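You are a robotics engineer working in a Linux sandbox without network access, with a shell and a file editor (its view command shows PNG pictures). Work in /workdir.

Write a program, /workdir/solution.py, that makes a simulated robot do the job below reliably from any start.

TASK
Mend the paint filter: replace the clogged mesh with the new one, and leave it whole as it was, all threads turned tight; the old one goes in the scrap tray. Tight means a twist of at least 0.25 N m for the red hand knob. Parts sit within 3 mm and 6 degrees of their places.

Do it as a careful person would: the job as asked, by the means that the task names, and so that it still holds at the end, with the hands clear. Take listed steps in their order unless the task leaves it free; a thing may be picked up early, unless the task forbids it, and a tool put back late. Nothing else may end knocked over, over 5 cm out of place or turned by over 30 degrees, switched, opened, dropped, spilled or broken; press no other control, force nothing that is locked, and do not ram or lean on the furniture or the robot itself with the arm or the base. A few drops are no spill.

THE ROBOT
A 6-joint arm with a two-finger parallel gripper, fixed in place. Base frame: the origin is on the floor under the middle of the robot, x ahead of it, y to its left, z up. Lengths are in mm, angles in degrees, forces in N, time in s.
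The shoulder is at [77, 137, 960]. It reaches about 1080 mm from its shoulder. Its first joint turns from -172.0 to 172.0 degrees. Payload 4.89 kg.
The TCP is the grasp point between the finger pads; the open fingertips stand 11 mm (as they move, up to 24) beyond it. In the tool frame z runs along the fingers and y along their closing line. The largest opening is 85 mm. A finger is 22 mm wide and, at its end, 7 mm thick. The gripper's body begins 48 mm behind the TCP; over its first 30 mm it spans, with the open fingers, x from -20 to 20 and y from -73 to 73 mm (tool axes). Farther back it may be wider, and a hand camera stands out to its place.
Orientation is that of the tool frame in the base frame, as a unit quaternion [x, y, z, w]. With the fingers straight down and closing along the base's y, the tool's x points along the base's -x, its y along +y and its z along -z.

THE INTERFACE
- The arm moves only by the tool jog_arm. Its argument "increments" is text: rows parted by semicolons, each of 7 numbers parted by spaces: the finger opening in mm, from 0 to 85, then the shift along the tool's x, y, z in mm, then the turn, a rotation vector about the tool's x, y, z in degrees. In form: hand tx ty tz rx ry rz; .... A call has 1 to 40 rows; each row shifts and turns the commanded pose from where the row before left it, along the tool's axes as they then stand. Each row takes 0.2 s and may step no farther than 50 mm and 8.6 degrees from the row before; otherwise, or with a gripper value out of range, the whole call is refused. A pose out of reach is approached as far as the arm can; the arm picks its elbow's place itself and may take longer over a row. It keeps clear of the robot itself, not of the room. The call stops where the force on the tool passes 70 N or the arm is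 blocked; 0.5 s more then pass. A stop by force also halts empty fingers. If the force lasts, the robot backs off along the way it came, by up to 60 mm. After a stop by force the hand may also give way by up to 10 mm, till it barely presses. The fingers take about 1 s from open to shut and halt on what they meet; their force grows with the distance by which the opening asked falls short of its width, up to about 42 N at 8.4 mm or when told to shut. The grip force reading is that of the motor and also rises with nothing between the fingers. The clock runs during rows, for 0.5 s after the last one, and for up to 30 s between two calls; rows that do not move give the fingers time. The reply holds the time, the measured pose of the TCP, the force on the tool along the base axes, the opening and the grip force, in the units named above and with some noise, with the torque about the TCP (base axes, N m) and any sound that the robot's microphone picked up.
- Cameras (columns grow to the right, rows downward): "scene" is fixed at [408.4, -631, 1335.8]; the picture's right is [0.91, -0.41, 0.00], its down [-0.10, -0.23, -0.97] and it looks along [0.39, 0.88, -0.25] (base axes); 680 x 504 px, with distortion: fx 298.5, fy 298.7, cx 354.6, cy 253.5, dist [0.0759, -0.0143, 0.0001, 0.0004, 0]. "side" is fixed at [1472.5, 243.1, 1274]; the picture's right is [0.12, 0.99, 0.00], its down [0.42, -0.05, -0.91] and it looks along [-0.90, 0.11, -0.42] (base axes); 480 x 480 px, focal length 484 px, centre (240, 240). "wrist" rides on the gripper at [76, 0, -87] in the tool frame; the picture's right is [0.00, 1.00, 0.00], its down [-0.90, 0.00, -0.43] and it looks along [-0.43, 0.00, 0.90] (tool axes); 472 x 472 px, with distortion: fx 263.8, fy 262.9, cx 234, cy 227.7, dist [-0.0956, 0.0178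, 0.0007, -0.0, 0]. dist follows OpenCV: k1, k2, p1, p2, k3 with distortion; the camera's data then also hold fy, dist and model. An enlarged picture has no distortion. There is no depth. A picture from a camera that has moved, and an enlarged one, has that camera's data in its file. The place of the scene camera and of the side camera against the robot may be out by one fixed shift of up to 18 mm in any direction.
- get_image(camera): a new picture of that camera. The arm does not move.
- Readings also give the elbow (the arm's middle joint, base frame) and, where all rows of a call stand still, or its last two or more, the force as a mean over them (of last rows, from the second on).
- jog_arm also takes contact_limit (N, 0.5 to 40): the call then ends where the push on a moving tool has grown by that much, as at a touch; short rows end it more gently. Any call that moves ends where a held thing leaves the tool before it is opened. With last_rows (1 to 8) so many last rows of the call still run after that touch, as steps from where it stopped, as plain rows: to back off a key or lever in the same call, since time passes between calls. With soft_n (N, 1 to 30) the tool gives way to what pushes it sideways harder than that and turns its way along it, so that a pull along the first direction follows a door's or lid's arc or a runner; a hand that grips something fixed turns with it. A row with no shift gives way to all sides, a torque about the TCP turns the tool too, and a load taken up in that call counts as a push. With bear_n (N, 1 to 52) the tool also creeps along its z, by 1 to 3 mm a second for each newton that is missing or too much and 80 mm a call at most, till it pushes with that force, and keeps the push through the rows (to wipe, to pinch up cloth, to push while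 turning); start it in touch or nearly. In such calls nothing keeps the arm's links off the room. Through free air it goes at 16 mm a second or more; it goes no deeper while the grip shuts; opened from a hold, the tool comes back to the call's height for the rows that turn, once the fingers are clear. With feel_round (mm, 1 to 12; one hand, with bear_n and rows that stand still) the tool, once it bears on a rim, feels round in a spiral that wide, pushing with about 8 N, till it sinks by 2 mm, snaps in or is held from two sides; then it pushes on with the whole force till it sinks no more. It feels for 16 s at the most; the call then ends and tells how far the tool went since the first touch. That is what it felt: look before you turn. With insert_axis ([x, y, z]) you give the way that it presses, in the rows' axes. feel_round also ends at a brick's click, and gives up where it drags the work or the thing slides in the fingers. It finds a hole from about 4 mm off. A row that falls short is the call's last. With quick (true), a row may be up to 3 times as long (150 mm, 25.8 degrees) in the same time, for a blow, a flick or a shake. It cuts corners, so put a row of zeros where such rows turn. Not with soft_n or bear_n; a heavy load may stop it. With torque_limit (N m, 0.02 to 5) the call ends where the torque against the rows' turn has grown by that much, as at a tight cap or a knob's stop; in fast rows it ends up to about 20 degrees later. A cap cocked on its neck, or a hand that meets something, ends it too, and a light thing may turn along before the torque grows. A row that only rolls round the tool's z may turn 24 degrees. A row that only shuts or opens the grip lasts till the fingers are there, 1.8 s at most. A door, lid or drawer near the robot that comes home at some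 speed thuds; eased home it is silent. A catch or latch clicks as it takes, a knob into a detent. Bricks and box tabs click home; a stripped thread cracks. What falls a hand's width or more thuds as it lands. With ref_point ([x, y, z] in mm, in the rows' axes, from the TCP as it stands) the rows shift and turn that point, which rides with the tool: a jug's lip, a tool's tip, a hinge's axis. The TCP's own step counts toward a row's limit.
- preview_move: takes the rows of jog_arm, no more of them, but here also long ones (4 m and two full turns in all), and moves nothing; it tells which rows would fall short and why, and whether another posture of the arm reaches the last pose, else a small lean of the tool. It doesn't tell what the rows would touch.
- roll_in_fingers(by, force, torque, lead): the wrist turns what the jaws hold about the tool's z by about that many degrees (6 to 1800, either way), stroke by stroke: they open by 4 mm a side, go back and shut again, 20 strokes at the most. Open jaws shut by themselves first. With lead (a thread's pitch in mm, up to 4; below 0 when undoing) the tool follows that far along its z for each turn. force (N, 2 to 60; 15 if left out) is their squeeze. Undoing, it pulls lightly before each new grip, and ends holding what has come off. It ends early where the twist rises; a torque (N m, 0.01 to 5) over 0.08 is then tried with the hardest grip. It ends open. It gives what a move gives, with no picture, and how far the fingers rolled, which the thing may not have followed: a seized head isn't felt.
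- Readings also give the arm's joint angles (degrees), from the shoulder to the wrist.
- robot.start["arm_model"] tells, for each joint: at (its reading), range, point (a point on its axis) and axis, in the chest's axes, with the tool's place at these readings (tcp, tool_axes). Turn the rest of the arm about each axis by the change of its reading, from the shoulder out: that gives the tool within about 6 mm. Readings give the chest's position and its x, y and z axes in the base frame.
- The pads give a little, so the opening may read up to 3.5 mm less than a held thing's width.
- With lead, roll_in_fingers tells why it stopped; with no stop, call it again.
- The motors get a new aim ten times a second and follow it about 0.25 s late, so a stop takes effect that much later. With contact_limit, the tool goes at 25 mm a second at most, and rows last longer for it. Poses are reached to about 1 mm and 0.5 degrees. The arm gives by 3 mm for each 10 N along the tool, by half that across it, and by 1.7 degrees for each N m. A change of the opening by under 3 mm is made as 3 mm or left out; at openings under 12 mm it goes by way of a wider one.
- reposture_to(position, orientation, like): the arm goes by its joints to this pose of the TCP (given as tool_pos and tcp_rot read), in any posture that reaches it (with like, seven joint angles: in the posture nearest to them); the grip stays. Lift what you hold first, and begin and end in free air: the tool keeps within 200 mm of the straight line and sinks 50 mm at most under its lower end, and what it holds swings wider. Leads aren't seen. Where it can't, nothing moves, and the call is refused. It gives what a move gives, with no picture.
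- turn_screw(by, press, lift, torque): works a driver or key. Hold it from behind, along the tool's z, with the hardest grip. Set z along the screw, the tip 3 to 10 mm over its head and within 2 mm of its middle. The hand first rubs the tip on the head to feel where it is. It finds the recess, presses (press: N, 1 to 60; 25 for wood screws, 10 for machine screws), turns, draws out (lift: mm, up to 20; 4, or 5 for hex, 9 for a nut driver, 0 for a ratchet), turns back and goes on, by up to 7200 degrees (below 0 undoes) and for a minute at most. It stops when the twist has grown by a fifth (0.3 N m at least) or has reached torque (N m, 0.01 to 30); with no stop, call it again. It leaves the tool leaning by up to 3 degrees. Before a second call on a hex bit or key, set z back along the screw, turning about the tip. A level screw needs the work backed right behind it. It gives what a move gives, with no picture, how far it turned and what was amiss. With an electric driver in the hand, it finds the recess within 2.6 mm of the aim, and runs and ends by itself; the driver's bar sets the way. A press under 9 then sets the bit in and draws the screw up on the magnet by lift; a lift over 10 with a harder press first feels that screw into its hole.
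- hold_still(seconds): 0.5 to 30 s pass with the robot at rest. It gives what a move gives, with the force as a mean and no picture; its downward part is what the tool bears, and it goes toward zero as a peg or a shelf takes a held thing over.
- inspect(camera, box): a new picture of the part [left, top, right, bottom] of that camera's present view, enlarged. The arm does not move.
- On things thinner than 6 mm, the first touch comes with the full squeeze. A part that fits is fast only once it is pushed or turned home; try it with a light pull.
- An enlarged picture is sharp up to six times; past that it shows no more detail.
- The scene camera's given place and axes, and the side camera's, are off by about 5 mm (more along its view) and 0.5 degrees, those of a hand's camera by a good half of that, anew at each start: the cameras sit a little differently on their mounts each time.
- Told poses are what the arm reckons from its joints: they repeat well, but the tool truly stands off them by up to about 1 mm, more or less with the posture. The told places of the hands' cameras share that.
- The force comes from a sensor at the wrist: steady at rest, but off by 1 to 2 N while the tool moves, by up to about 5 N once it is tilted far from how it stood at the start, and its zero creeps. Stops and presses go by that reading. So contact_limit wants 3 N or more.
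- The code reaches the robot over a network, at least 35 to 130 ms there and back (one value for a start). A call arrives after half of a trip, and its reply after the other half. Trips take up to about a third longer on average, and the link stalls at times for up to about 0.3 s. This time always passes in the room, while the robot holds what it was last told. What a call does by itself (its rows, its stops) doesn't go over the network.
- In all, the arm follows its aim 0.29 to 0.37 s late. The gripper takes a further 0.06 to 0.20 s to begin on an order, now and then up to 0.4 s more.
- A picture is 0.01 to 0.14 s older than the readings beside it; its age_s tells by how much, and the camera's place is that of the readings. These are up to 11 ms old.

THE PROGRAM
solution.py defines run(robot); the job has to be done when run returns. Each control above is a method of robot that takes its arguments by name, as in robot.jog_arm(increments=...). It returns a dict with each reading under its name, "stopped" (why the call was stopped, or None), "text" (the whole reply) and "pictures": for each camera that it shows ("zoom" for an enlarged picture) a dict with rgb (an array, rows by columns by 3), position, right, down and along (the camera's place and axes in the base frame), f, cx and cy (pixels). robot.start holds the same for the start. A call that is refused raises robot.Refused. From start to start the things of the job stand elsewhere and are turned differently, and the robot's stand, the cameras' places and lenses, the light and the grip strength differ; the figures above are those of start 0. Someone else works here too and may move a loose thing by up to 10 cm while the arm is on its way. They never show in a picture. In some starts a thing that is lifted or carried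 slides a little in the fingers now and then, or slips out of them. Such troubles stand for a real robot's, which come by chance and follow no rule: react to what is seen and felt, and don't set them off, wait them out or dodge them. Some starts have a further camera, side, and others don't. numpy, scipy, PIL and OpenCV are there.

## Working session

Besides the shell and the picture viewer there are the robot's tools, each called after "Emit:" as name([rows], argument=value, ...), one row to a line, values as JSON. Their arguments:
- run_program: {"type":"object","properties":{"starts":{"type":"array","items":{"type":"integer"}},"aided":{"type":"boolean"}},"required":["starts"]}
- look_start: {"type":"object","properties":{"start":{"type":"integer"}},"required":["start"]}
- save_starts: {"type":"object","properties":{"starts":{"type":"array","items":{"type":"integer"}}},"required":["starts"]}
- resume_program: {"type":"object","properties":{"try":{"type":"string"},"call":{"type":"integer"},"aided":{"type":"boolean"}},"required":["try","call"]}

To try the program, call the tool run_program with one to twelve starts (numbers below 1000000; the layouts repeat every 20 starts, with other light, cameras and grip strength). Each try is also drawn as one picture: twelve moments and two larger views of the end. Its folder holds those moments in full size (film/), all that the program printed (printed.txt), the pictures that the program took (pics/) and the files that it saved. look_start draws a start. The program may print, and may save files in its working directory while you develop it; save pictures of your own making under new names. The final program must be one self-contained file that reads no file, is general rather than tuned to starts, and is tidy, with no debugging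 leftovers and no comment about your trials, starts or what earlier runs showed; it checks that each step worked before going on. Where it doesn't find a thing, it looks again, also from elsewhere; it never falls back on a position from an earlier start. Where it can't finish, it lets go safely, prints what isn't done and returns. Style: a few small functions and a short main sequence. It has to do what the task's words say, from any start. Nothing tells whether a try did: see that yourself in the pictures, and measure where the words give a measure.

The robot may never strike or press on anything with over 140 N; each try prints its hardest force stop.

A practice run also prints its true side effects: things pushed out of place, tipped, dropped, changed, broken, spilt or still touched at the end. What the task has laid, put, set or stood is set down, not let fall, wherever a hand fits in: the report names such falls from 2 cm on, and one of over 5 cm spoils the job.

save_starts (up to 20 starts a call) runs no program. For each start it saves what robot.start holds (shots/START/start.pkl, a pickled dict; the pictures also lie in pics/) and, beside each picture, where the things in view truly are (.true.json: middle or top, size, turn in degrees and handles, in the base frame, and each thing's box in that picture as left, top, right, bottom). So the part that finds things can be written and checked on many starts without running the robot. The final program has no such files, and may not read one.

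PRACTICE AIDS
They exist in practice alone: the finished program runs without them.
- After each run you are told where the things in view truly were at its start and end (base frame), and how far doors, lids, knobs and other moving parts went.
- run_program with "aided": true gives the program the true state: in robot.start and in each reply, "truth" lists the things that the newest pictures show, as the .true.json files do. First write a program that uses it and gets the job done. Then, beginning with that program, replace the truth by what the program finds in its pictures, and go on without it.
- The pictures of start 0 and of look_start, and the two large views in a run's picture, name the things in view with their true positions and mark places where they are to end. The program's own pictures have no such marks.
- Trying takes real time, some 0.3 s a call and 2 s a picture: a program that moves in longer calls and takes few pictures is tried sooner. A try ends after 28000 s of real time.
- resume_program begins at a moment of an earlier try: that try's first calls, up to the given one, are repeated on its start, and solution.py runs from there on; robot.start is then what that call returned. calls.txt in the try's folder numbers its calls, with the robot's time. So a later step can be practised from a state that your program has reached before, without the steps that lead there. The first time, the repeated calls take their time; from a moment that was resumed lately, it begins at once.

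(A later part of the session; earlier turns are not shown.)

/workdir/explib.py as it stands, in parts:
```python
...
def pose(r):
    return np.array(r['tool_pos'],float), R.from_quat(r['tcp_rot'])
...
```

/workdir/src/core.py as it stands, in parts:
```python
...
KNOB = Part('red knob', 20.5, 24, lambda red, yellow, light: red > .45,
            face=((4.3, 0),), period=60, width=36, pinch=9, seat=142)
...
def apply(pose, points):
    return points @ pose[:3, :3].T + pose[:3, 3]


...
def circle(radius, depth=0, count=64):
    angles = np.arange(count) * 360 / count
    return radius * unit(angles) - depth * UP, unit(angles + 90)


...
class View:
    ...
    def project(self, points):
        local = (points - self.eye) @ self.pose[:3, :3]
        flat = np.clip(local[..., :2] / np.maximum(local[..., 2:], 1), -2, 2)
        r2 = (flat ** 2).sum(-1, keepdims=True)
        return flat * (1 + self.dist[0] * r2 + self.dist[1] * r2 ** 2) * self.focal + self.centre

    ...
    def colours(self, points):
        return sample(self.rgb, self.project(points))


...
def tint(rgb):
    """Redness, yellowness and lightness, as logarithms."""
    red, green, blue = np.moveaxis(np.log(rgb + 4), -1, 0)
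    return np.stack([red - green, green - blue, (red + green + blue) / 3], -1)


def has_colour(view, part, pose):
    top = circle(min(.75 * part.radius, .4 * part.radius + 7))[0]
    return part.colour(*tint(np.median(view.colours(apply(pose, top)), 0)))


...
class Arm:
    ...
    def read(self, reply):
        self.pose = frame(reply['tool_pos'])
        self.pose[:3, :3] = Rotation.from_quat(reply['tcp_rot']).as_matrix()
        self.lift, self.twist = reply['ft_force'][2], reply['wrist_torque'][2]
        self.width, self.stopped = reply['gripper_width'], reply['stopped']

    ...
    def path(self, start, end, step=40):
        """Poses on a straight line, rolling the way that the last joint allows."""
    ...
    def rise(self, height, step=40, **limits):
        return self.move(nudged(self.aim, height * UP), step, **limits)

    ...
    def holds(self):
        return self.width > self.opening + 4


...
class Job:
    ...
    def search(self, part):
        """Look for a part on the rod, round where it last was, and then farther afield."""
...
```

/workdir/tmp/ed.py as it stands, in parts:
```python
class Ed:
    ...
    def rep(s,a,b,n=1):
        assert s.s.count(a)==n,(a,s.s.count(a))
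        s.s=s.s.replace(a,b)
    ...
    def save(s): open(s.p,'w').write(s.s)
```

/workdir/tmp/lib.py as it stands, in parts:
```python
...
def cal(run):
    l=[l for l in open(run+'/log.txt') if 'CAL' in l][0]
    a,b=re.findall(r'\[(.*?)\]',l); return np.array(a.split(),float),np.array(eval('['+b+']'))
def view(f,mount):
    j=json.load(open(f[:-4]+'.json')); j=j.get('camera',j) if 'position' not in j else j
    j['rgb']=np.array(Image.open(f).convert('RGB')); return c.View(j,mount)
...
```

```bash
cd /workdir && cat src/debug.py build.sh tmp/ed.py tmp/lib.py mk.sh; ls tmp runs
```

```text
# ======== development only
import sys, time, traceback
np.set_printoptions(precision=1, suppress=True, linewidth=200)
_log = open('log.txt', 'w')
_S = dict(calls=0, truth={}, last={})
def L(*a): print(*a, file=_log, flush=True)
def _who():
    names = [f.name for f in traceback.extract_stack() if f.name not in ('_who', 'wrapped', '<module>', 'follow', 'move', 'run', 'check', '<genexpr>', 'call')]
    k = max([i for i, n in enumerate(names) if n in ('persist', 'prepare')] or [len(names) - 4])
    return '/'.join(names[k + 1:])
class _Robot:
    def __init__(s, r): s.r = r; s.start = r.start; s.Refused = r.Refused
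    def __getattr__(s, n):
        def call(**k):
            _S['calls'] += 1
            r = getattr(s.r, n)(**k)
            for t in r.get('truth') or []: _S['truth'][t['name']] = t
            if 'tool_pos' in r:
                known = ('time_s', 'tool_pos', 'tcp_rot', 'ft_force', 'wrist_torque', 'gripper_width', 'gripper_force', 'joint angles', 'elbow', 'joints allow', 'chest', 'stopped in', 'mean force')
                extra = [l[:110] for l in r['text'].split('\n') if not l.startswith(known)]
                z = Rotation.from_quat(r['tcp_rot']).apply([0, 0, 1])
                L(_S['calls'], '%.0fs' % r['time_s'], _who(), np.array(r['tool_pos']), 'tilt %.1f' % np.degrees(np.arccos(min(1, -z[2]))), 'j6', r['joint angles'][6], 'F', np.array(r['ft_force']), 'T', r['wrist_torque'][2], 'w', r['gripper_width'], (r['stopped'] or '')[:60], extra or '')
            return r
        return call
def _wrap(owner, name, after):
    old = owner[name] if isinstance(owner, dict) else getattr(owner, name)
    def wrapped(*a, **k):
        r = old(*a, **k); after(r, *a, **k); return r
    owner.__setitem__(name, wrapped) if isinstance(owner, dict) else setattr(owner, name, wrapped)
_l = _S['last']
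_wrap(globals(), 'best_places', lambda r, *a, **k: _l.update(s=max(_l.get('s', -1), r[0][0])) if len(r) == 1 else L('   places', a[1].name, [(round(float(s), 2), p[:2, 3].round().tolist()) for s, p in r[:6]]))
_wrap(globals(), 'refine', lambda r, *a: _l.update(q=r[0], p=r[1]) if r[0] > _l.get('q', -1) else 0)
def _measured(r, view, part, guess, depth=10):
    p = _l['p']; key = {'red knob': 'red hand knob', 'brass collar': 'brass seal collar', 'housing': 'filter housing', 'pressure ring': 'white pressure ring'}.get(part.name, part.name)
    t = _S['truth'].get(key, {}); e = ''
    if 'centre' in t: e = 'err %s' % (apply(p, -part.height / 2 * UP) - t['centre'])
    L(_S['calls'], '   SEE', part.name, 'ok' if r is not None else 'NONE', p[:3, 3], 'off', p[:3, 3] - guess[:3, 3], 'turn', turn_of(p), 'sc %.2f q %.2f' % (_l['s'], _l['q']), e); _l.clear()
_wrap(globals(), 'measure', _measured)
_wrap(Camera, 'calibrate', lambda r, s, *a: L('   CAL', r, np.round(s.mount, 2).tolist()))
_wrap(Job, 'roomiest', lambda r, s, part, *a, **k: L('   PLAN', part.name, r[0][:3, 3], 'roll %.0f tilt %.0f gap %.0f' % (s.arm.roll(r[0]), np.degrees(np.arccos(min(1, -r[0][2, 2]))), r[1].min()), 'inside', np.sum(r[1] == 0)))
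_wrap(Bench, 'learn', lambda r, s, *a: L('   PLATE', yaw_of(s.plate)))
_wrap(Job, 'measure_hold', lambda r, s: L('   HOLD', s.in_hand[:3, 3], 'axis', np.degrees(s.in_hand[:2, 2])))
def _map(r, job, *a):
    h = job.bench.heights(None) - job.bench.table
    im = cv2.applyColorMap(np.uint8(np.clip(h * 1.25, 0, 255)), cv2.COLORMAP_JET); im[h == 0] = 255
    cv2.imwrite('map%03d.png' % _S['calls'], cv2.resize(im.transpose(1, 0, 2)[::-1], None, fx=3, fy=3, interpolation=cv2.INTER_NEAREST))
_wrap(Job, 'prepare', _map); _wrap(Job, 'survey', _map)
_run = run
def run(robot):
    global print
    import builtins
    def both(*a, **k):
        if 'file' not in k: builtins.print('##', *a, file=_log, flush=True)
        if 'file' in k or not str(a[0]).startswith('Done'): builtins.print(*a, **k)
    print = both
    _run(_Robot(robot))
#!/bin/bash
cd /workdir; if [ "$1" = final ]; then cp src/core.py solution.py; else cat src/core.py src/debug.py > solution.py; fi
python3 -c "import ast;ast.parse(open('solution.py').read())"
class Ed:
    def __init__(s,p='src/core.py'): s.p=p; s.s=open(p).read()
    def rep(s,a,b,n=1):
        assert s.s.count(a)==n,(a,s.s.count(a))
        s.s=s.s.replace(a,b)
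    def between(s,a,b,new):
        i=s.s.index(a); j=s.s.index(b,i); s.s=s.s[:i]+new+s.s[j:]
    def save(s): open(s.p,'w').write(s.s)
import sys,json,re,glob,numpy as np,cv2
sys.path.insert(0,'/workdir/src'); import core as c
from PIL import Image
np.set_printoptions(precision=2,suppress=True,linewidth=170)
def cal(run):
    l=[l for l in open(run+'/log.txt') if 'CAL' in l][0]
    a,b=re.findall(r'\[(.*?)\]',l); return np.array(a.split(),float),np.array(eval('['+b+']'))
def view(f,mount):
    j=json.load(open(f[:-4]+'.json')); j=j.get('camera',j) if 'position' not in j else j
    j['rgb']=np.array(Image.open(f).convert('RGB')); return c.View(j,mount)
def rect(v,centre,half,step,yaw=0):
    a=np.arange(-half,half+step/2,step)
    pts=c.apply(c.frame(centre,yaw*c.UP),c.grid(a,a,[0])[:,:,0])
    return np.uint8(np.clip(v.colours(pts),0,255)).transpose(1,0,2)[::-1].copy()
#!/bin/bash
cat explib.py - > solution.py
runs:
002_start0
003_start1
004_start1
005_start1
006_start1
007_start1
008_start1
009_start1
010_start1
011_start0
011_start15
011_start2
011_start4
011_start7
011_start8
012_start17
012_start8
013_start8
014_start0
014_start15
014_start19
014_start2
014_start3
014_start4
014_start5
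014_start7
015_start1
015_start10
015_start11
015_start12
015_start13
015_start14
015_start16
015_start18
015_start2
015_start5
015_start6
015_start9
016_start20
016_start21
016_start22
016_start23
016_start24
016_start25
016_start26
016_start27
016_start28
016_start29
016_start30
016_start31

tmp:
cal.pkl
ed.py
hand.py
lib.py
m.png
m2.png
rect.py
scan.py
stats.py
t1.py
t2.py
t3.py
t4.py
t5.py
t6.py
t7.py
```

```bash
cd /workdir && cat runs/016_start31/log.txt; ls runs/016_start31/pics | head -40; grep -n "unscrew" runs/016_start29/log.txt | tail -40; sed -n '/unscrew/,$p' runs/016_start29/log.txt | tail -14
```

```text
2 2s place_filter/find_knob [ 579.    51.8 1180. ] tilt 0.0 j6 -9.1 F [-0.4  0.  -0.9] T -0.02 w 85.2  
3 5s place_filter/find_knob/hover [ 648.9  340.2 1179.6] tilt 0.3 j6 -15.2 F [ 0.   0.  -0.8] T -0.02 w 85.2  
5    SEE red knob NONE [562.3 471.8 882.5] off [  2.8 -53.9 141.1] turn [-0.  -0.4 -0.2] sc 0.21 q 0.91 err [ 2.3 -3.2  5.5]
6    SEE red knob NONE [956.4 345.2 698.3] off [-15.1  -8.2  24.2] turn [ 1.9 -7.2 31.5] sc 0.16 q 0.27 err [ 397.7 -129.  -178.6]
7    SEE red knob NONE [561.1 756.8 665.8] off [ -6.6 -33.6  44.6] turn [13.9  3.1 26.7] sc 0.18 q 0.38 err [  -0.2  284.5 -210.8]
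8    SEE red knob NONE [1084.3  351.6  593.7] off [ 25.9  -5.5 -34.1] turn [-5.4 -6.2 28.7] sc 0.18 q 0.30 err [ 525.8 -124.2 -283.2]
9 11s place_filter/find_knob/hover [ 510.6  259.8 1179.4] tilt 0.1 j6 -15.3 F [-0.1 -0.1 -0.5] T -0.01 w 85.2  
11    SEE red knob NONE [834.5 323.5 875. ] off [0.3 4.6 9.7] turn [  2.6  -2.6 -31.6] sc 0.19 q 0.27 err [ 275.1 -151.1   -2. ]
12    SEE red knob NONE [627.8 847.6 585.4] off [ -3.2   7.4 -16.9] turn [ -6.9  -0.5 -23.9] sc 0.17 q 0.42 err [  67.6  371.2 -291.5]
13 16s place_filter/find_knob/hover [ 450.5  557.8 1180.2] tilt 0.0 j6 -15.2 F [ 0.1 -0.3 -0.3] T 0.0 w 85.2  
15 18s place_filter/find_knob/hover [ 358.6  426.1 1179.3] tilt 0.1 j6 -15.0 F [-0.2  0.1 -0.6] T -0.01 w 85.2  
17    SEE red knob NONE [806.6 352.8 863.6] off [-83.6   7.6  75.5] turn [ -1.2   1.9 -31.7] sc 0.15 q 0.30 err [ 246.2 -122.3  -13.4]
18 22s place_filter/find_knob/hover [ 737.3   58.5 1179.3] tilt 0.1 j6 -15.2 F [-0.1  0.6 -0.1] T -0.01 w 85.2  
20    SEE red knob NONE [882.  283.4 875.5] off [-5.5 -7.5 27.1] turn [ 12.7   5.6 -21.4] sc 0.16 q 0.31 err [ 321.4 -188.9   -1.2]
21 25s place_filter/find_knob/hover [ 577.2   45.3 1179.4] tilt 0.3 j6 -15.2 F [-0.3 -0.4 -0.6] T -0.01 w 85.2  
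23 28s place_filter/find_knob/hover [ 698.5 -233.1 1179. ] tilt 0.1 j6 -15.1 F [ 0.2 -0.3 -0.9] T -0.01 w 85.2  
25 30s place_filter/find_knob/hover [ 547.9 -178.1 1180. ] tilt 0.3 j6 -15.4 F [ 0.3 -0.3 -0.6] T -0.02 w 85.2  
27 36s place_filter/find_knob/hover [ 179.   670.9 1181.1] tilt 0.1 j6 -15.0 F [-0.1 -0.4 -0.8] T -0.01 w 85.2  
29 38s place_filter/find_knob/hover [ 151.2  513.1 1180.6] tilt 0.3 j6 -15.1 F [ 0.1  0.1 -0.4] T -0.01 w 85.2  
31    SEE red knob NONE [-448.   279.8  507.4] off [-47.   -9.9 -51.3] turn [  3.1   2.9 -12. ] sc 0.22 q 0.37 err [-1008.6  -194.5  -369.5]
## Stopped, as the filter is not in sight. Not done: take off the red knob; take off the brass collar; take off the housing; take off the pressure ring; scrap the clogged mesh; fit the new mesh; fit the pressure ring; fit the housing; fit the brass collar; fit the red knob; tighten the knob
32 42s _run_module_as_main/_run_code/let_go [ 151.2  512.8 1225.6] tilt 0.3 j6 -15.1 F [ 0.   0.  -0.7] T -0.02 w 85.2  
000_scene.json
000_scene.png
000_side.json
000_side.png
000_wrist.json
000_wrist.png
001_wrist.json
001_wrist.png
004_wrist.json
004_wrist.png
005_zoom.json
005_zoom.png
006_zoom.json
006_zoom.png
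008_zoom.json
008_zoom.png
009_zoom.json
009_zoom.png
012_wrist.json
012_wrist.png
013_zoom.json
013_zoom.png
014_zoom.json
014_zoom.png
016_wrist.json
016_wrist.png
019_wrist.json
019_wrist.png
020_zoom.json
020_zoom.png
022_wrist.json
022_wrist.png
023_zoom.json
023_zoom.png
026_wrist.json
026_wrist.png
029_wrist.json
029_wrist.png
031_wrist.json
031_wrist.png
64:69 151s take_off/pick/unscrew/regrip_knob [610.6 373.3 887.7] tilt 0.0 j6 130.0 F [-1.2  0.7 -0.3] T -0.01 w 53.5  
65:70 153s take_off/pick/unscrew/regrip_knob/close_on/set_fingers [609.8 373.4 887.8] tilt 0.2 j6 129.9 F [-2.9  2.4  1.1] T 0.02 w 36.5  
66:71 155s take_off/pick/unscrew/turn_knob/spin [610.1 373.4 887.9] tilt 0.2 j6 117.8 F [-2.8  1.9  0.1] T -0.01 w 36.5  
67:72 159s take_off/pick/unscrew/turn_knob/spin [609.1 374.5 889. ] tilt 0.3 j6 -170.3 F [-8.2  5.2  0.4] T -0.03 w 36.5  
68:73 161s take_off/pick/unscrew/regrip_knob/set_fingers [609.1 374.6 889. ] tilt 0.3 j6 -170.4 F [-0.7  0.5 -0.6] T 0.01 w 53.5  
70:75 166s take_off/pick/unscrew/regrip_knob/spin [611.  372.7 889.1] tilt 0.3 j6 129.7 F [-0.8  0.4 -0.3] T 0.01 w 53.5  
71:76 167s take_off/pick/unscrew/regrip_knob [611.5 373.2 889.2] tilt 0.3 j6 129.7 F [-0.5 -0.1  0.2] T 0.0 w 53.5  
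72:77 169s take_off/pick/unscrew/regrip_knob/close_on/set_fingers [609.7 373.9 889.5] tilt 0.2 j6 129.6 F [-4.8  1.2  1.4] T 0.01 w 36.7  
73:78 171s take_off/pick/unscrew/turn_knob/spin [609.9 373.9 889.5] tilt 0.2 j6 117.8 F [-3.7  2.   0.3] T -0.02 w 36.7  
74:79 175s take_off/pick/unscrew/turn_knob/spin [609.  374.5 890.7] tilt 0.3 j6 -170.2 F [-8.3  4.6  0.3] T -0.03 w 36.7  
75:80 177s take_off/pick/unscrew/regrip_knob/set_fingers [609.  374.5 890.7] tilt 0.3 j6 -170.3 F [-1.4  1.1 -0.2] T 0.0 w 53.5  
77:82 182s take_off/pick/unscrew/regrip_knob/spin [611.2 373.  891. ] tilt 0.3 j6 129.5 F [-0.5  0.4 -0.4] T 0.0 w 53.5  
78:83 183s take_off/pick/unscrew/regrip_knob [611.2 373.2 889.8] tilt 0.3 j6 129.4 F [-0.2  0.3 -0.2] T 0.01 w 53.5  
79:84 184s take_off/pick/unscrew/regrip_knob/close_on/set_fingers [609.7 373.5 889.2] tilt 0.1 j6 129.4 F [-6.8  0.1  2.5] T 0.0 w 36.7  
80:85 187s take_off/pick/unscrew/turn_knob/spin [610.  373.5 889.2] tilt 0.0 j6 117.8 F [-7.3  0.3  1.4] T -0.03 w 36.7  
81:86 191s take_off/pick/unscrew/turn_knob/spin [609.  374.5 889.9] tilt 0.2 j6 -170.2 F [-7.6  4.8 -0.2] T -0.03 w 36.7  
82:87 193s take_off/pick/unscrew/regrip_knob/set_fingers [608.9 374.6 889.9] tilt 0.1 j6 -170.3 F [-0.6  1.2 -0.5] T 0.01 w 53.5  
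84:89 198s take_off/pick/unscrew/regrip_knob/spin [611.9 373.3 890.9] tilt 0.5 j6 129.9 F [-1.2  0.2  0.1] T 0.02 w 53.5  
85:90 199s take_off/pick/unscrew/regrip_knob [611.9 373.3 890.9] tilt 0.5 j6 129.9 F [-0.8  0.5 -0.1] T 0.02 w 53.5  
86:91 200s take_off/pick/unscrew/regrip_knob/close_on/set_fingers [609.7 374.1 891.3] tilt 0.1 j6 129.8 F [-6.1  1.   1.2] T 0.01 w 36.5  
87:92 203s take_off/pick/unscrew/turn_knob/spin [609.9 374.1 891.3] tilt 0.2 j6 118.0 F [-7.  3.  2.] T 0.04 w 36.5  
88:93 207s take_off/pick/unscrew/turn_knob/spin [609.3 374.8 892.4] tilt 0.2 j6 -169.7 F [-7.3  4.3  1.8] T -0.05 w 36.5  
89:94 209s take_off/pick/unscrew/rise [609.3 374.8 892.4] tilt 0.2 j6 -169.7 F [-5.4  6.  -7.4] T -0.04 w 36.5  
90:95 210s take_off/pick/unscrew/rise [609.3 374.8 892.4] tilt 0.1 j6 -169.7 F [-7.3  5.   1.3] T -0.03 w 36.5  
91:96 212s take_off/pick/unscrew/regrip_knob/set_fingers [609.3 374.9 892.4] tilt 0.2 j6 -169.7 F [-0.4  0.7  0.7] T -0.01 w 53.5  
93:98 217s take_off/pick/unscrew/regrip_knob/spin [611.5 372.8 892.4] tilt 0.4 j6 130.1 F [-0.8  0.4 -0.3] T 0.02 w 53.5  
94:99 218s take_off/pick/unscrew/regrip_knob [611.5 372.8 892.3] tilt 0.4 j6 130.0 F [-0.4  0.4 -0.2] T 0.01 w 53.5  
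95:100 220s take_off/pick/unscrew/regrip_knob/close_on/set_fingers [609.8 373.5 893. ] tilt 0.1 j6 130.0 F [-5.4  1.6  1.5] T 0.01 w 36.7  
96:101 222s take_off/pick/unscrew/turn_knob/spin [610.2 373.4 893. ] tilt 0.1 j6 118.2 F [-8.8 -0.6  2.7] T -0.02 w 36.7  
97:102 226s take_off/pick/unscrew/turn_knob/spin [608.8 374.6 894.1] tilt 0.2 j6 -169.6 F [-9.7  4.8  1.3] T -0.03 w 36.7  
98:103 228s take_off/pick/unscrew/rise [608.8 374.7 894.1] tilt 0.3 j6 -169.7 F [-11.8   4.3  -3.7] T 0.01 w 36.7  
99:104 230s take_off/pick/unscrew/rise [608.8 374.7 894.1] tilt 0.3 j6 -169.7 F [-9.1  4.   0.2] T -0.01 w 36.7  
117:119 258s take_off/pick/unscrew/regrip_knob/set_fingers [610.1 374.2 892.5] tilt 0.1 j6 9.9 F [-0.2  1.   0.3] T 0.03 w 53.5  ['stops so far: 1, the hardest at 70 N']
119:121 261s take_off/pick/unscrew/regrip_knob/spin [610.  374.2 892.3] tilt 0.1 j6 130.0 F [-1.1  0.4  0.3] T 0.0 w 53.5  ['stops so far: 1, the hardest at 70 N']
120:122 262s take_off/pick/unscrew/regrip_knob [609.9 374.2 892.3] tilt 0.1 j6 129.9 F [-0.8  0.4  0.4] T 0.0 w 53.5  ['stops so far: 1, the hardest at 70 N']
121:123 264s take_off/pick/unscrew/regrip_knob/close_on/set_fingers [610.  374.2 892.4] tilt 0.1 j6 129.9 F [-0.7  1.   0.7] T 0.01 w 36.7  ['stops so far: 1, the hardest at 70 N']
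122:124 267s take_off/pick/unscrew/turn_knob/spin [610.1 374.1 892.4] tilt 0.1 j6 118.0 F [-0.7  0.8 -0.3] T -0.02 w 36.7  ['stops so far: 1, the hardest at 70 N']
123:125 270s take_off/pick/unscrew/turn_knob/spin [609.9 374.5 893.4] tilt 0.4 j6 -170.2 F [-3.9  2.2  0.4] T -0.02 w 36.7  ['stops so far: 1, the hardest at 70 N']
124:126 272s take_off/pick/unscrew/rise [609.8 374.  897. ] tilt 0.4 j6 -170.1 F [-2.9  2.3 -2. ] T -0.01 w 36.7  ['stops so far: 1, the hardest at 70 N']
125:127 274s take_off/pick/unscrew/rise [609.9 374.4 893.7] tilt 0.4 j6 -170.1 F [-4.   3.3  0.2] T 0.01 w 36.7  ['stops so far: 1, the hardest at 70 N']
388 821s tighten/turn_knob/spin [610.2 374.4 885.7] tilt 0.0 j6 -69.7 F [ 2.   0.7 -0.3] T 0.37 w 36.7  ['stops so far: 1, the hardest at 70 N']
389 822s tighten/turn_knob/spin [610.2 374.4 885.6] tilt 0.2 j6 -67.7 F [ 0.5 -0.7  0.6] T 0.44 w 36.7  ['stops so far: 1, the hardest at 70 N']
390 824s tighten/turn_knob/spin [610.2 374.4 885.6] tilt 0.1 j6 -66.1 F [2.1 0.  0.8] T 0.44 w 36.7  ['stops so far: 1, the hardest at 70 N']
391 826s tighten/turn_knob/spin [610.2 374.3 885.5] tilt 0.1 j6 -64.1 F [3.1 0.  1. ] T 0.36 w 37.2  ['stops so far: 1, the hardest at 70 N']
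392 827s tighten/turn_knob/spin [610.2 374.3 885.4] tilt 0.1 j6 -62.3 F [ 2.2 -0.9  0.1] T 0.51 w 37.2  ['stops so far: 1, the hardest at 70 N']
393 829s tighten/turn_knob/spin [610.1 374.3 885.3] tilt 0.1 j6 -60.4 F [ 2.5 -0.4  1.9] T 0.46 w 37.2  ['stops so far: 1, the hardest at 70 N']
394 830s tighten/turn_knob/spin [610.2 374.1 885.5] tilt 0.0 j6 -58.7 F [-1.1 -0.4  0.9] T 0.63 w 37.2  ['stops so far: 1, the hardest at 70 N']
395 832s tighten/turn_knob/spin [610.2 374.2 885.5] tilt 0.1 j6 -56.9 F [-1.3  0.   0.5] T 0.61 w 37.7  ['stops so far: 1, the hardest at 70 N']
396 834s let_go/set_fingers [610.2 374.3 886.1] tilt 0.1 j6 -55.8 F [-1.1 -0.4  0.9] T 0.01 w 56.4  ['stops so far: 1, the hardest at 70 N']
397 836s let_go [610.3 374.3 930.8] tilt 0.1 j6 -55.8 F [-0.5  0.1  0.2] T 0.03 w 56.4  ['stops so far: 1, the hardest at 70 N']
398 838s locate/look_at/fly [610.8 380.5 947.8] tilt 0.1 j6 -55.3 F [-0.4 -0.1  0.5] T 0.02 w 56.4  ['stops so far: 1, the hardest at 70 N']
399    SEE red knob ok [610.4 373.9 876.7] off [ 1.1 -0.   0. ] turn [-0.3  0.4 22.9] sc 0.48 q 0.84 err [ 0.3 -1.2 -0.3]
## Done: tighten the knob
400 841s _run_module_as_main/_run_code/let_go [610.9 380.6 992.5] tilt 0.1 j6 -55.3 F [-1.1  0.5  0.5] T -0.01 w 56.4  ['stops so far: 1, the hardest at 70 N']
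```

```bash
cd /workdir && grep -h "unscrew/rise" runs/01[456]_*/log.txt | awk 'NR%2==1' | cut -c1-130 | head -80
```

```text
92 209s take_off/pick/unscrew/rise [659.8 374.7 892.7] tilt 0.3 j6 -169.9 F [10.4  0.9 -8.3] T 0.01 w 36.4  
101 228s take_off/pick/unscrew/rise [659.3 374.7 894.1] tilt 0.1 j6 -169.9 F [ 8.9  0.3 -5.3] T 0.03 w 36.8  
110 248s take_off/pick/unscrew/rise [658.4 374.8 896.2] tilt 0.3 j6 -170.2 F [ 4.9 -1.7 -2.7] T 0.02 w 36.8  
92 203s take_off/pick/unscrew/rise [732.6  10.4 892.6] tilt 0.2 j6 -170.2 F [-4.  -0.1 -6. ] T 0.01 w 36.5  
101 222s take_off/pick/unscrew/rise [733.6  10.5 892.7] tilt 0.3 j6 -170.1 F [-2.3 -0.8 -8.6] T 0.01 w 36.7  
110 241s take_off/pick/unscrew/rise [733.2  10.3 900.5] tilt 0.0 j6 -170.0 F [ 0.2 -0.6 -0.5] T 0.02 w 36.5  
92 201s take_off/pick/unscrew/rise [711.5 375.3 891. ] tilt 0.2 j6 -170.3 F [ 3.9 -0.2 -8.4] T -0.01 w 36.4  
101 220s take_off/pick/unscrew/rise [711.3 375.1 894.4] tilt 0.0 j6 -170.0 F [ 2.  -2.7 -6.2] T -0.03 w 36.4  
110 238s take_off/pick/unscrew/rise [710.9 375.5 897.5] tilt 0.3 j6 -169.6 F [ 2.5 -0.9 -1.3] T 0.01 w 36.8  
93 211s take_off/pick/unscrew/rise [710.3 475.  891.8] tilt 0.3 j6 -170.1 F [11.1 -0.6 -7.5] T 0.03 w 36.5  
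102 230s take_off/pick/unscrew/rise [710.6 475.5 893.4] tilt 0.3 j6 -170.0 F [12.8 -2.7 -7.1] T -0.02 w 36.9  
111 249s take_off/pick/unscrew/rise [709.6 475.3 896. ] tilt 0.4 j6 -170.1 F [ 3.1  0.5 -2.1] T 0.0 w 36.9  
92 205s take_off/pick/unscrew/rise [560.8 524.6 892.1] tilt 0.1 j6 -170.0 F [ 5.1 -2.9 -5.7] T -0.01 w 36.5  
101 224s take_off/pick/unscrew/rise [561.6 524.7 893.1] tilt 0.3 j6 -170.2 F [ 7.   0.4 -8.6] T -0.02 w 36.7  
110 242s take_off/pick/unscrew/rise [561.3 525.2 896.1] tilt 0.5 j6 -170.4 F [ 9.   0.1 -3. ] T 0.01 w 36.7  
92 201s take_off/pick/unscrew/rise [608.5 374.6 892.5] tilt 0.2 j6 -169.9 F [ 3.7  4.5 -8.4] T -0.04 w 36.3  
101 220s take_off/pick/unscrew/rise [608.2 374.5 893.7] tilt 0.3 j6 -170.2 F [-1.   4.8 -4.9] T -0.05 w 36.7  
110 238s take_off/pick/unscrew/rise [608.1 373.9 896.9] tilt 0.1 j6 -170.0 F [-0.5  3.2 -1.6] T 0.0 w 36.7  
92 206s take_off/pick/unscrew/rise [659.7 375.3 890.8] tilt 0.1 j6 -169.9 F [-0.7  1.8 -8.7] T -0.03 w 36.4  
101 225s take_off/pick/unscrew/rise [659.3 375.2 892.8] tilt 0.3 j6 -170.1 F [-2.1  1.7 -5.8] T -0.03 w 36.8  
110 244s take_off/pick/unscrew/rise [660.  374.9 896.4] tilt 0.3 j6 -170.2 F [-2.2  0.6 -0.9] T 0.0 w 36.8  
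94 199s take_off/pick/unscrew/rise [660.1 375.  893.1] tilt 0.3 j6 -170.2 F [ 8.2  1.8 -7.6] T 0.02 w 36.5  
103 217s take_off/pick/unscrew/rise [659.7 374.9 894.7] tilt 0.3 j6 -169.9 F [11.7  1.2 -8.4] T -0.04 w 36.5  
112 236s take_off/pick/unscrew/rise [659.2 375.3 897.6] tilt 0.1 j6 -170.0 F [ 4.5 -1.3 -2.4] T 0.0 w 36.5  
94 204s take_off/pick/unscrew/rise [659.9 474.9 892.7] tilt 0.2 j6 -169.7 F [ 7.7 -1.3 -7.5] T -0.04 w 36.4  
103 223s take_off/pick/unscrew/rise [660.4 475.1 893.5] tilt 0.3 j6 -170.2 F [14.6  1.9 -8.8] T -0.03 w 36.8  
112 242s take_off/pick/unscrew/rise [659.3 475.2 896.1] tilt 0.5 j6 -169.7 F [11.4 -0.6 -3.5] T 0.0 w 36.4  
94 200s take_off/pick/unscrew/rise [559.3 474.4 892.2] tilt 0.2 j6 -170.2 F [-7.8  1.  -6. ] T -0.02 w 36.3  
103 218s take_off/pick/unscrew/rise [558.8 474.5 893.1] tilt 0.2 j6 -170.0 F [-3.7  2.8 -6.7] T -0.03 w 36.7  
112 237s take_off/pick/unscrew/rise [559.4 474.1 896.1] tilt 0.5 j6 -170.4 F [-9.5  1.  -1.9] T 0.01 w 36.7  
94 198s take_off/pick/unscrew/rise [510.3 375.  891.4] tilt 0.2 j6 -170.1 F [-7.3  1.  -7.7] T -0.05 w 36.4  
103 217s take_off/pick/unscrew/rise [510.2 375.1 893.1] tilt 0.1 j6 -169.8 F [-7.1  1.9 -6.2] T -0.04 w 36.9  
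112 235s take_off/pick/unscrew/rise [510.8 374.8 896.5] tilt 0.4 j6 -170.3 F [-6.5  0.2 -2. ] T -0.02 w 36.9  
94 209s take_off/pick/unscrew/rise [659.1 474.7 892.1] tilt 0.1 j6 -170.0 F [ 2.9  3.1 -5. ] T -0.05 w 36.3  
103 227s take_off/pick/unscrew/rise [658.6 474.5 892.2] tilt 0.3 j6 -170.1 F [ 1.6  4.3 -6.8] T -0.04 w 36.8  
112 246s take_off/pick/unscrew/rise [658.5 474.1 896.6] tilt 0.2 j6 -169.9 F [-2.2  1.1 -1.1] T -0.03 w 36.8  
94 204s take_off/pick/unscrew/rise [559.2 524.4 891.6] tilt 0.0 j6 -170.0 F [ 2.   4.5 -7.7] T -0.05 w 36.4  
103 222s take_off/pick/unscrew/rise [558.4 524.4 893. ] tilt 0.1 j6 -170.1 F [-0.8  3.3 -7.3] T -0.02 w 36.7  
112 241s take_off/pick/unscrew/rise [559.3 523.9 897.5] tilt 0.2 j6 -170.5 F [-2.1  0.7 -1.4] T 0.0 w 36.7  
94 200s take_off/pick/unscrew/rise [559.2 474.6 892.1] tilt 0.0 j6 -170.1 F [ 5.1  2.5 -5.8] T -0.04 w 36.4  
103 219s take_off/pick/unscrew/rise [559.2 474.8 892.7] tilt 0.2 j6 -169.8 F [ 5.5  0.2 -6.2] T -0.03 w 36.7  
112 237s take_off/pick/unscrew/rise [558.2 474.6 897.3] tilt 0.3 j6 -170.1 F [ 3.2 -1.6 -0.7] T 0.0 w 36.7  
95 213s take_off/pick/unscrew/rise [711.3 525.3 891.8] tilt 0.2 j6 -170.4 F [ 3.6 -0.8 -8.1] T -0.03 w 36.5  
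104 231s take_off/pick/unscrew/rise [712.1 525.7 894.8] tilt 0.4 j6 -170.1 F [ 4.9 -5.3 -6.4] T -0.01 w 36.9  
113 251s take_off/pick/unscrew/rise [711.5 525.8 898. ] tilt 0.3 j6 -170.0 F [ 6.1 -1.3 -3.3] T 0.01 w 36.9  
94 208s take_off/pick/unscrew/rise [711.4 475.3 892.2] tilt 0.5 j6 -170.1 F [12.9 -0.3 -7.5] T 0.04 w 36.5  
103 227s take_off/pick/unscrew/rise [710.2 475.1 892.4] tilt 0.3 j6 -170.0 F [ 4.9 -0.7 -5.2] T 0.01 w 36.9  
112 246s take_off/pick/unscrew/rise [710.2 475.3 896.9] tilt 0.3 j6 -170.3 F [ 5.7 -1.3 -3.5] T 0.0 w 36.9  
94 199s take_off/pick/unscrew/rise [609.2 524.5 892.7] tilt 0.1 j6 -169.9 F [ 6.5  1.8 -5.5] T -0.02 w 36.4  
103 217s take_off/pick/unscrew/rise [609.8 524.7 894. ] tilt 0.2 j6 -170.0 F [11.6  3.5 -7.3] T -0.05 w 36.7  
112 235s take_off/pick/unscrew/rise [608.7 524.5 896.3] tilt 0.5 j6 -170.0 F [ 7.9  1.9 -2.5] T 0.0 w 36.7  
94 199s take_off/pick/unscrew/rise [509.6 524.6 891.7] tilt 0.3 j6 -169.9 F [-8.3  0.8 -8.5] T -0.02 w 36.3  
103 217s take_off/pick/unscrew/rise [509.9 525.2 893.9] tilt 0.0 j6 -169.8 F [-1.8 -1.4 -7.1] T 0.04 w 36.6  
112 236s take_off/pick/unscrew/rise [511. 525. 896.] tilt 0.5 j6 -170.0 F [-3.4  1.  -2. ] T 0.02 w 36.6  
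94 209s take_off/pick/unscrew/rise [611.4 375.2 892.5] tilt 0.2 j6 -170.2 F [ 9.5 -6.  -9.2] T -0.02 w 36.4  
103 229s take_off/pick/unscrew/rise [611.5 375.2 893.5] tilt 0.4 j6 -170.2 F [10.  -4.2 -7. ] T 0.05 w 36.8  
112 248s take_off/pick/unscrew/rise [611.3 376.  897.7] tilt 0.3 j6 -170.1 F [ 1.8 -2.3 -0.9] T 0.0 w 36.8  
94 200s take_off/pick/unscrew/rise [662.3 375.8 892.3] tilt 0.3 j6 -169.9 F [ 0.2 -0.9 -9.1] T 0.0 w 36.4  
103 219s take_off/pick/unscrew/rise [662.2 375.7 892.9] tilt 0.2 j6 -169.9 F [-0.1 -2.4 -9.3] T -0.01 w 36.8  
112 237s take_off/pick/unscrew/rise [661.4 376.  897.5] tilt 0.2 j6 -169.7 F [ 0.3  0.2 -0.7] T -0.01 w 36.8  
94 203s take_off/pick/unscrew/rise [658.7 374.8 892.5] tilt 0.2 j6 -170.0 F [ 1.9  5.1 -6.7] T -0.02 w 36.5  
103 222s take_off/pick/unscrew/rise [658.4 374.7 893.5] tilt 0.0 j6 -170.1 F [ 2.8  7.1 -7.1] T 0.02 w 36.8  
112 240s take_off/pick/unscrew/rise [659.1 374.3 897.1] tilt 0.1 j6 -170.0 F [-1.7  1.2 -2.2] T 0.01 w 36.8  
94 208s take_off/pick/unscrew/rise [709.6 474.7 891.3] tilt 0.4 j6 -170.0 F [-5.3  0.6 -6.1] T -0.01 w 36.4  
103 227s take_off/pick/unscrew/rise [709.  474.6 893.3] tilt 0.3 j6 -170.3 F [-10.5  -0.2  -4.2] T 0.0 w 36.8  
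112 246s take_off/pick/unscrew/rise [710.  474.  897.2] tilt 0.6 j6 -170.4 F [-2.8  2.4 -1.3] T 0.0 w 36.8  
94 208s take_off/pick/unscrew/rise [560.9 524.9 891. ] tilt 0.3 j6 -169.9 F [ 9.  1. -7.] T -0.02 w 36.4  
103 227s take_off/pick/unscrew/rise [560.5 524.8 892.2] tilt 0.1 j6 -170.2 F [ 9.5  0.7 -6.4] T -0.04 w 36.8  
112 246s take_off/pick/unscrew/rise [559.5 524.5 895.6] tilt 0.3 j6 -170.1 F [ 7.4 -2.7 -3.2] T 0.01 w 36.8  
94 214s take_off/pick/unscrew/rise [608.7 374.4 892. ] tilt 0.2 j6 -170.1 F [-5.9  4.4 -8.5] T -0.04 w 36.3  
103 235s take_off/pick/unscrew/rise [608.4 374.1 893. ] tilt 0.3 j6 -170.5 F [-4.2  5.4 -5.1] T 0.03 w 36.3  
112 254s take_off/pick/unscrew/rise [609.4 373.9 895.9] tilt 0.1 j6 -170.0 F [-4.2  4.  -3. ] T -0.03 w 36.7  
94 206s take_off/pick/unscrew/rise [610.8 525.8 892.2] tilt 0.2 j6 -170.0 F [11.   0.9 -7.4] T 0.01 w 36.4  
103 224s take_off/pick/unscrew/rise [610.8 525.5 893.2] tilt 0.4 j6 -169.9 F [13.5  3.2 -7. ] T 0.03 w 36.8  
112 243s take_off/pick/unscrew/rise [609.6 525.7 896.8] tilt 0.4 j6 -170.2 F [ 2.6 -1.2 -1.3] T 0.01 w 36.8  
94 210s take_off/pick/unscrew/rise [510.2 526.1 891.9] tilt 0.4 j6 -170.0 F [  4.8  -0.4 -10.2] T 0.03 w 36.4  
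103 230s take_off/pick/unscrew/rise [510.1 526.1 893.3] tilt 0.1 j6 -170.4 F [ 1.6 -4.2 -8.3] T -0.01 w 36.9  
112 249s take_off/pick/unscrew/rise [509.5 526.6 898. ] tilt 0.3 j6 -169.7 F [ 0.3 -0.1 -1.2] T -0.01 w 36.9  
94 201s take_off/pick/unscrew/rise [659.2 374.7 892.1] tilt 0.5 j6 -169.9 F [-8.4  2.2 -5.9] T -0.02 w 36.4  
103 220s take_off/pick/unscrew/rise [659.1 375.  893.9] tilt 0.3 j6 -170.0 F [-8.7  3.9 -5. ] T -0.02 w 36.7  
```

```bash
cd /workdir && cat > tmp/t8.py <<'E'
import sys; sys.path.insert(0,'tmp')
from lib import *
import os
for r in sorted(glob.glob('runs/01[456]_*'),key=lambda r:int(r.split('start')[1])):
    L=open(r+'/log.txt').read()
    m=re.findall(r'SEE red knob \w+ \[(.*?)\].*err \[(.*?)\]',L)
    p,e=[np.array(x.split(),float) for x in min(m[:8],key=lambda x:np.linalg.norm(np.array(x[1].split(),float)))]
    knob=p-e
    f=sorted(glob.glob(r+'/pics/*_wrist.png'))[2]
    v=view(f,np.zeros(6))
    t=c.tint(np.median(v.colours(c.circle(11)[0]+knob),0))
    w=np.median(c.tint(v.colours(c.circle(110)[0]+knob-[0,0,142])),0)
    print(r[5:],'knob',t,'wood',w,'px',v.project(knob).round(), 'medimg',np.median(c.tint(v.rgb),(0,1)))
E
python3 tmp/t8.py; ls runs/016_start25; cat runs/016_start25/printed.txt
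```

```text
014_start0 knob [0.53 0.07 4.96] wood [0.14 0.17 5.03] px [247. 268.] medimg [0.04 0.05 4.96]
015_start1 knob [0.54 0.09 4.98] wood [0.18 0.19 5.04] px [248. 181.] medimg [0.08 0.08 4.96]
014_start2 knob [0.46 0.04 4.89] wood [0.14 0.17 4.96] px [277. 308.] medimg [0.03 0.05 4.84]
015_start2 knob [0.52 0.06 4.91] wood [0.14 0.18 4.95] px [280. 236.] medimg [0.03 0.05 4.87]
014_start3 knob [0.54 0.09 4.92] wood [0.17 0.2  4.94] px [348. 261.] medimg [0.07 0.09 4.87]
014_start4 knob [0.57 0.1  4.88] wood [0.14 0.21 4.96] px [264. 247.] medimg [0.03 0.06 4.88]
014_start5 knob [0.45 0.08 4.93] wood [0.19 0.19 5.03] px [332. 281.] medimg [0.08 0.07 4.94]
015_start5 knob [0.6  0.11 4.94] wood [0.19 0.19 5.04] px [343. 207.] medimg [0.08 0.07 4.98]
015_start6 knob [0.56 0.06 4.85] wood [0.16 0.2  4.89] px [390. 154.] medimg [0.04 0.06 4.84]
014_start7 knob [0.52 0.09 4.88] wood [0.17 0.21 4.88] px [248. 268.] medimg [0.07 0.1  4.82]
015_start9 knob [0.63 0.08 4.91] wood [0.17 0.19 5.02] px [268. 151.] medimg [0.07 0.06 4.96]
015_start10 knob [0.62 0.09 4.93] wood [0.18 0.19 5.01] px [299. 214.] medimg [0.08 0.07 4.93]
015_start11 knob [0.48 0.08 4.97] wood [0.14 0.17 4.99] px [344. 162.] medimg [0.04 0.05 4.97]
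015_start12 knob [0.56 0.08 4.93] wood [0.16 0.21 4.97] px [313.  88.] medimg [0.05 0.07 4.96]
015_start13 knob [0.61 0.06 4.59] wood [0.11 0.18 4.71] px [300. 214.] medimg [-0.    0.04  4.67]
015_start14 knob [0.54 0.1  5.06] wood [0.17 0.17 5.14] px [365. 181.] medimg [0.08 0.07 5.05]
014_start15 knob [0.62 0.13 4.79] wood [0.18 0.22 4.86] px [ 38. 204.] medimg [0.07 0.1  4.79]
015_start16 knob [0.53 0.09 4.88] wood [0.14 0.17 4.92] px [341. 164.] medimg [0.03 0.05 4.93]
015_start18 knob [0.5  0.09 4.96] wood [0.18 0.19 5.  ] px [303. 249.] medimg [0.08 0.09 4.91]
014_start19 knob [0.58 0.11 5.  ] wood [0.19 0.2  5.03] px [234. 286.] medimg [0.08 0.08 4.99]
016_start20 knob [0.58 0.08 4.66] wood [0.12 0.19 4.81] px [249. 179.] medimg [0.02 0.04 4.76]
016_start21 knob [0.55 0.07 4.93] wood [0.12 0.18 5.04] px [249. 181.] medimg [0.02 0.05 4.98]
016_start22 knob [0.64 0.14 4.95] wood [0.25 0.25 5.01] px [283. 237.] medimg [0.13 0.11 4.97]
016_start23 knob [0.55 0.13 4.93] wood [0.17 0.2  4.98] px [365. 182.] medimg [0.06 0.08 4.96]
016_start24 knob [0.57 0.09 5.07] wood [0.17 0.18 5.15] px [269. 153.] medimg [0.06 0.05 5.1 ]
016_start25 knob [0.64 0.12 4.88] wood [0.2  0.22 5.  ] px [343. 206.] medimg [0.1  0.09 4.92]
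016_start26 knob [0.54 0.1  5.  ] wood [0.18 0.2  5.02] px [386. 154.] medimg [0.06 0.08 4.97]
016_start27 knob [0.6  0.13 4.89] wood [0.19 0.24 4.97] px [250. 181.] medimg [0.09 0.11 4.91]
016_start28 knob [0.59 0.13 4.82] wood [0.21 0.26 4.84] px [366. 134.] medimg [0.1  0.12 4.83]
016_start29 knob [0.58 0.08 4.91] wood [0.14 0.17 5.02] px [269. 153.] medimg [0.04 0.04 4.95]
016_start30 knob [0.63 0.12 4.98] wood [0.19 0.22 5.06] px [300. 213.] medimg [0.08 0.1  5.04]
016_start31 knob [0.45 0.03 5.08] wood [0.08 0.14 5.11] px [343. 163.] medimg [-0.02  0.01  5.07]
calls.txt
film
film.png
log.txt
map040.png
map044.png
map137.png
map155.png
map173.png
map191.png
pics
printed.txt
solution.py
Looking again: the red knob slipped out of the fingers.
Stopped, as the red knob is not to be found standing on the table. Not done: take off the red knob; take off the brass collar; take off the housing; take off the pressure ring; scrap the clogged mesh; fit the new mesh; fit the pressure ring; fit the housing; fit the brass collar; fit the red knob; tighten the knob
```

```bash
cd /workdir && cat > tmp/t9.py <<'E'
import sys; sys.path.insert(0,'tmp')
from lib import *
import collections
P={p.name:p for p in (c.KNOB,c.COLLAR,c.HOUSING,c.RING,c.NEW_MESH,c.OLD_MESH,c.TRAY)}
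D=collections.defaultdict(list); W=collections.defaultdict(list)
for r in sorted(glob.glob('runs/01[56]_*'),key=lambda r:int(r.split('start')[1])):
    L=open(r+'/log.txt').read()
    if 'CAL' not in L: continue
    k,mount=cal(r)
    sees=re.findall(r'SEE (.*?) (ok|NONE) \[(.*?)\]',L)
    zs=sorted(glob.glob(r+'/pics/*_zoom.png'))
    if len(zs)!=len(sees): print(r,len(zs),len(sees)); continue
    ws=[view(f,mount) for f in sorted(glob.glob(r+'/pics/*_wrist.png'))[2:]]
    ws=[v for v in ws if abs(v.eye[2]-1182)<30][:8]
    around=np.array([c.circle(q)[0] for q in range(90,160,10)])+k-[0,0,142]
    wood=np.median([c.tint(v.colours(around)) for v in ws],(0,1,2))
    seen=set()
    for (n,ok,p),f in zip(sees,zs):
        if ok!='ok': continue
        part=P[n]; p=np.array(p.split(),float)
        top=c.circle(min(.75*part.radius,.4*part.radius+7))[0]+p
        if n not in seen and n in('scrap tray','new mesh'):
            W[n]+=[c.tint(np.median(v.colours(top),0))-wood for v in ws]
        seen.add(n)
        if abs(p[2]-735-part.height)<6:
            D[n].append(c.tint(np.median(view(f,mount).colours(top),0))-wood)
for T in (D,W):
    for n,t in T.items(): print(n,len(t)); print(np.percentile(t,[0,5,50,95,100],axis=0).T)
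E
python3 tmp/t9.py
```

```text
scrap tray 41
[[-0.    0.01  0.03  0.05  0.07]
 [-0.18 -0.16 -0.12 -0.07 -0.06]
 [-0.79 -0.75 -0.67 -0.57 -0.52]]
new mesh 71
[[-0.55 -0.51 -0.43 -0.34 -0.29]
 [-0.49 -0.47 -0.41 -0.33 -0.3 ]
 [-0.7  -0.44 -0.2  -0.05 -0.  ]]
red knob 63
[[ 0.42  0.45  0.56  0.71  0.77]
 [-0.14 -0.12 -0.08 -0.04 -0.02]
 [-0.84 -0.65 -0.42 -0.21 -0.14]]
brass collar 65
[[-0.12 -0.08  0.03  0.06  0.07]
 [-0.13 -0.04  0.28  0.38  0.4 ]
 [-0.87 -0.63 -0.33  0.21  0.54]]
housing 67
[[-0.17 -0.16 -0.14 -0.11 -0.08]
 [-0.21 -0.2  -0.18 -0.13 -0.08]
 [-0.48 -0.39  0.01  0.25  0.45]]
pressure ring 66
[[-0.18 -0.17 -0.15 -0.14 -0.13]
 [-0.2  -0.2  -0.17 -0.15 -0.14]
 [ 0.06  0.1   0.23  0.37  0.42]]
clogged mesh 22
[[-0.35 -0.34 -0.3  -0.25 -0.23]
 [-0.42 -0.41 -0.38 -0.31 -0.3 ]
 [-0.21 -0.17 -0.08 -0.04  0.07]]
scrap tray 184
[[-0.05 -0.01  0.02  0.06  0.19]
 [-0.2  -0.17 -0.12 -0.07 -0.  ]
 [-0.85 -0.59 -0.46 -0.36 -0.26]]
new mesh 184
[[-0.43 -0.4  -0.32 -0.23 -0.06]
 [-0.42 -0.4  -0.34 -0.27 -0.1 ]
 [-1.12 -0.18 -0.    0.1   0.19]]
```

```bash
cd /workdir && cp src/core.py src/core_016.py && cat > tmp/e1.py <<'E'
import sys; sys.path.insert(0,'tmp')
from ed import Ed
e=Ed()
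e.rep("# test on its top's tint: redness, yellowness, lightness","# test on its top's tint, less the table's")
e.rep("lambda red, yellow, light: red > .45,","lambda red, yellow, light: red > .25,")
e.rep("red < .4 and yellow > .05,","abs(red) < .2 and yellow > -.14,")
e.rep("red < .4 and yellow > -.1,","-.25 < red < 0 and yellow < 0,")
e.rep("abs(red) < .1 and yellow < .13,","-.25 < red < -.05 and light > 0,")
e.rep("lambda red, yellow, light: yellow < -.06,","lambda red, yellow, light: yellow < -.23,")
e.rep("red > 0 and light < 4.8,","red > -.08 and light < -.2,")
e.rep('''def has_colour(view, part, pose):
    top = circle(min(.75 * part.radius, .4 * part.radius + 7))[0]
    return part.colour(*tint(np.median(view.colours(apply(pose, top)), 0)))
''','''def has_colour(view, part, pose, wood):
    top = circle(min(.75 * part.radius, .4 * part.radius + 7))[0]
    return part.colour(*tint(np.median(view.colours(apply(pose, top)), 0)) - wood)
''')
e.rep("sum(has_colour(view, part, guess) for view in views)","sum(has_colour(view, part, guess, bench.wood) for view in views)")
e.rep('''    red = np.uint8(KNOB.colour(*np.moveaxis(tint(view.rgb), -1, 0)))
''','''    tints = tint(view.rgb)
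    red = np.uint8(KNOB.colour(*np.moveaxis(tints - np.median(tints, (0, 1)), -1, 0)))
''')
e.rep("    return pose if score > .22 and share > .5 else None","    return pose if share > (.5 if score > .22 else .75) else None")
e.rep('''            trust = 1 if lost else .2
''','''            trust = 1 if lost else .2 if len(poses) > 1 and not self.holds() else 0
''')
e.rep('''                arm.rise(4, 2)
                free = arm.lift > self.unladen - 4
                arm.rise(-4, 2)
                if free:
                    return
''','''                before = arm.pose[2, 3]
                arm.rise(6, 2)
                free = arm.pose[2, 3] > before + 3.5
                arm.rise(-6, 2)
                if free:
                    return
''')
e.save()
E
python3 tmp/e1.py; grep -h "unscrew/\(rise\|turn_knob\)" runs/01[456]_*/log.txt | python3 -c "
import sys,re
prev=None;n=0
out=[]
for l in sys.stdin:
    z=float(re.search(r'\[(.*?)\]',l).group(1).split()[2]); f=float(re.search(r'F \[(.*?)\]',l).group(1).split()[2])
    if 'rise' in l and not prevr: out.append((round(z-prev,1),f))
    prevr='rise' in l; prev=z
print(sorted(out))"
```

```text
[(0.0, -10.2), (0.0, -9.3), (0.0, -9.2), (0.0, -9.1), (0.0, -8.7), (0.0, -8.6), (0.0, -8.6), (0.0, -8.5), (0.0, -8.4), (0.0, -8.4), (0.0, -8.3), (0.0, -8.3), (0.0, -8.1), (0.0, -7.7), (0.0, -7.7), (0.0, -7.6), (0.0, -7.5), (0.0, -7.4), (0.0, -7.4), (0.0, -7.3), (0.0, -7.3), (0.0, -7.1), (0.0, -7.1), (0.0, -7.1), (0.0, -7.0), (0.0, -7.0), (0.0, -7.0), (0.0, -6.9), (0.0, -6.8), (0.0, -6.7), (0.0, -6.7), (0.0, -6.7), (0.0, -6.4), (0.0, -6.4), (0.0, -6.4), (0.0, -6.2), (0.0, -6.2), (0.0, -6.2), (0.0, -6.1), (0.0, -6.0), (0.0, -6.0), (0.0, -5.9), (0.0, -5.8), (0.0, -5.7), (0.0, -5.5), (0.0, -5.3), (0.0, -5.2), (0.0, -5.1), (0.0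, -5.0), (0.0, -5.0), (0.0, -4.2), (0.0, -3.7), (0.1, -8.8), (0.1, -8.5), (0.1, -8.4), (0.1, -7.5), (0.1, -7.5), (0.1, -6.9), (0.1, -5.8), (0.1, -4.9), (1.9, -3.5), (2.1, -2.5), (2.2, -2.4), (2.2, -1.9), (2.3, -2.0), (2.4, -3.0), (2.4, -3.0), (2.4, -2.7), (2.4, -2.7), (2.5, -3.2), (2.7, -2.1), (2.7, -1.1), (2.8, -3.3), (2.8, -2.0), (2.9, -2.2), (3.0, -3.5), (3.0, -1.3), (3.2, -1.6), (3.2, -1.4), (3.4, -0.9), (3.5, -2.1), (3.6, -2.0), (3.6, -0.7), (3.6, -0.6), (3.7, -1.2), (3.8, -0.9), (3.9, -1.3), (3.9, -0.7), (4.0, -1.3), (4.6, -0.5)]
```

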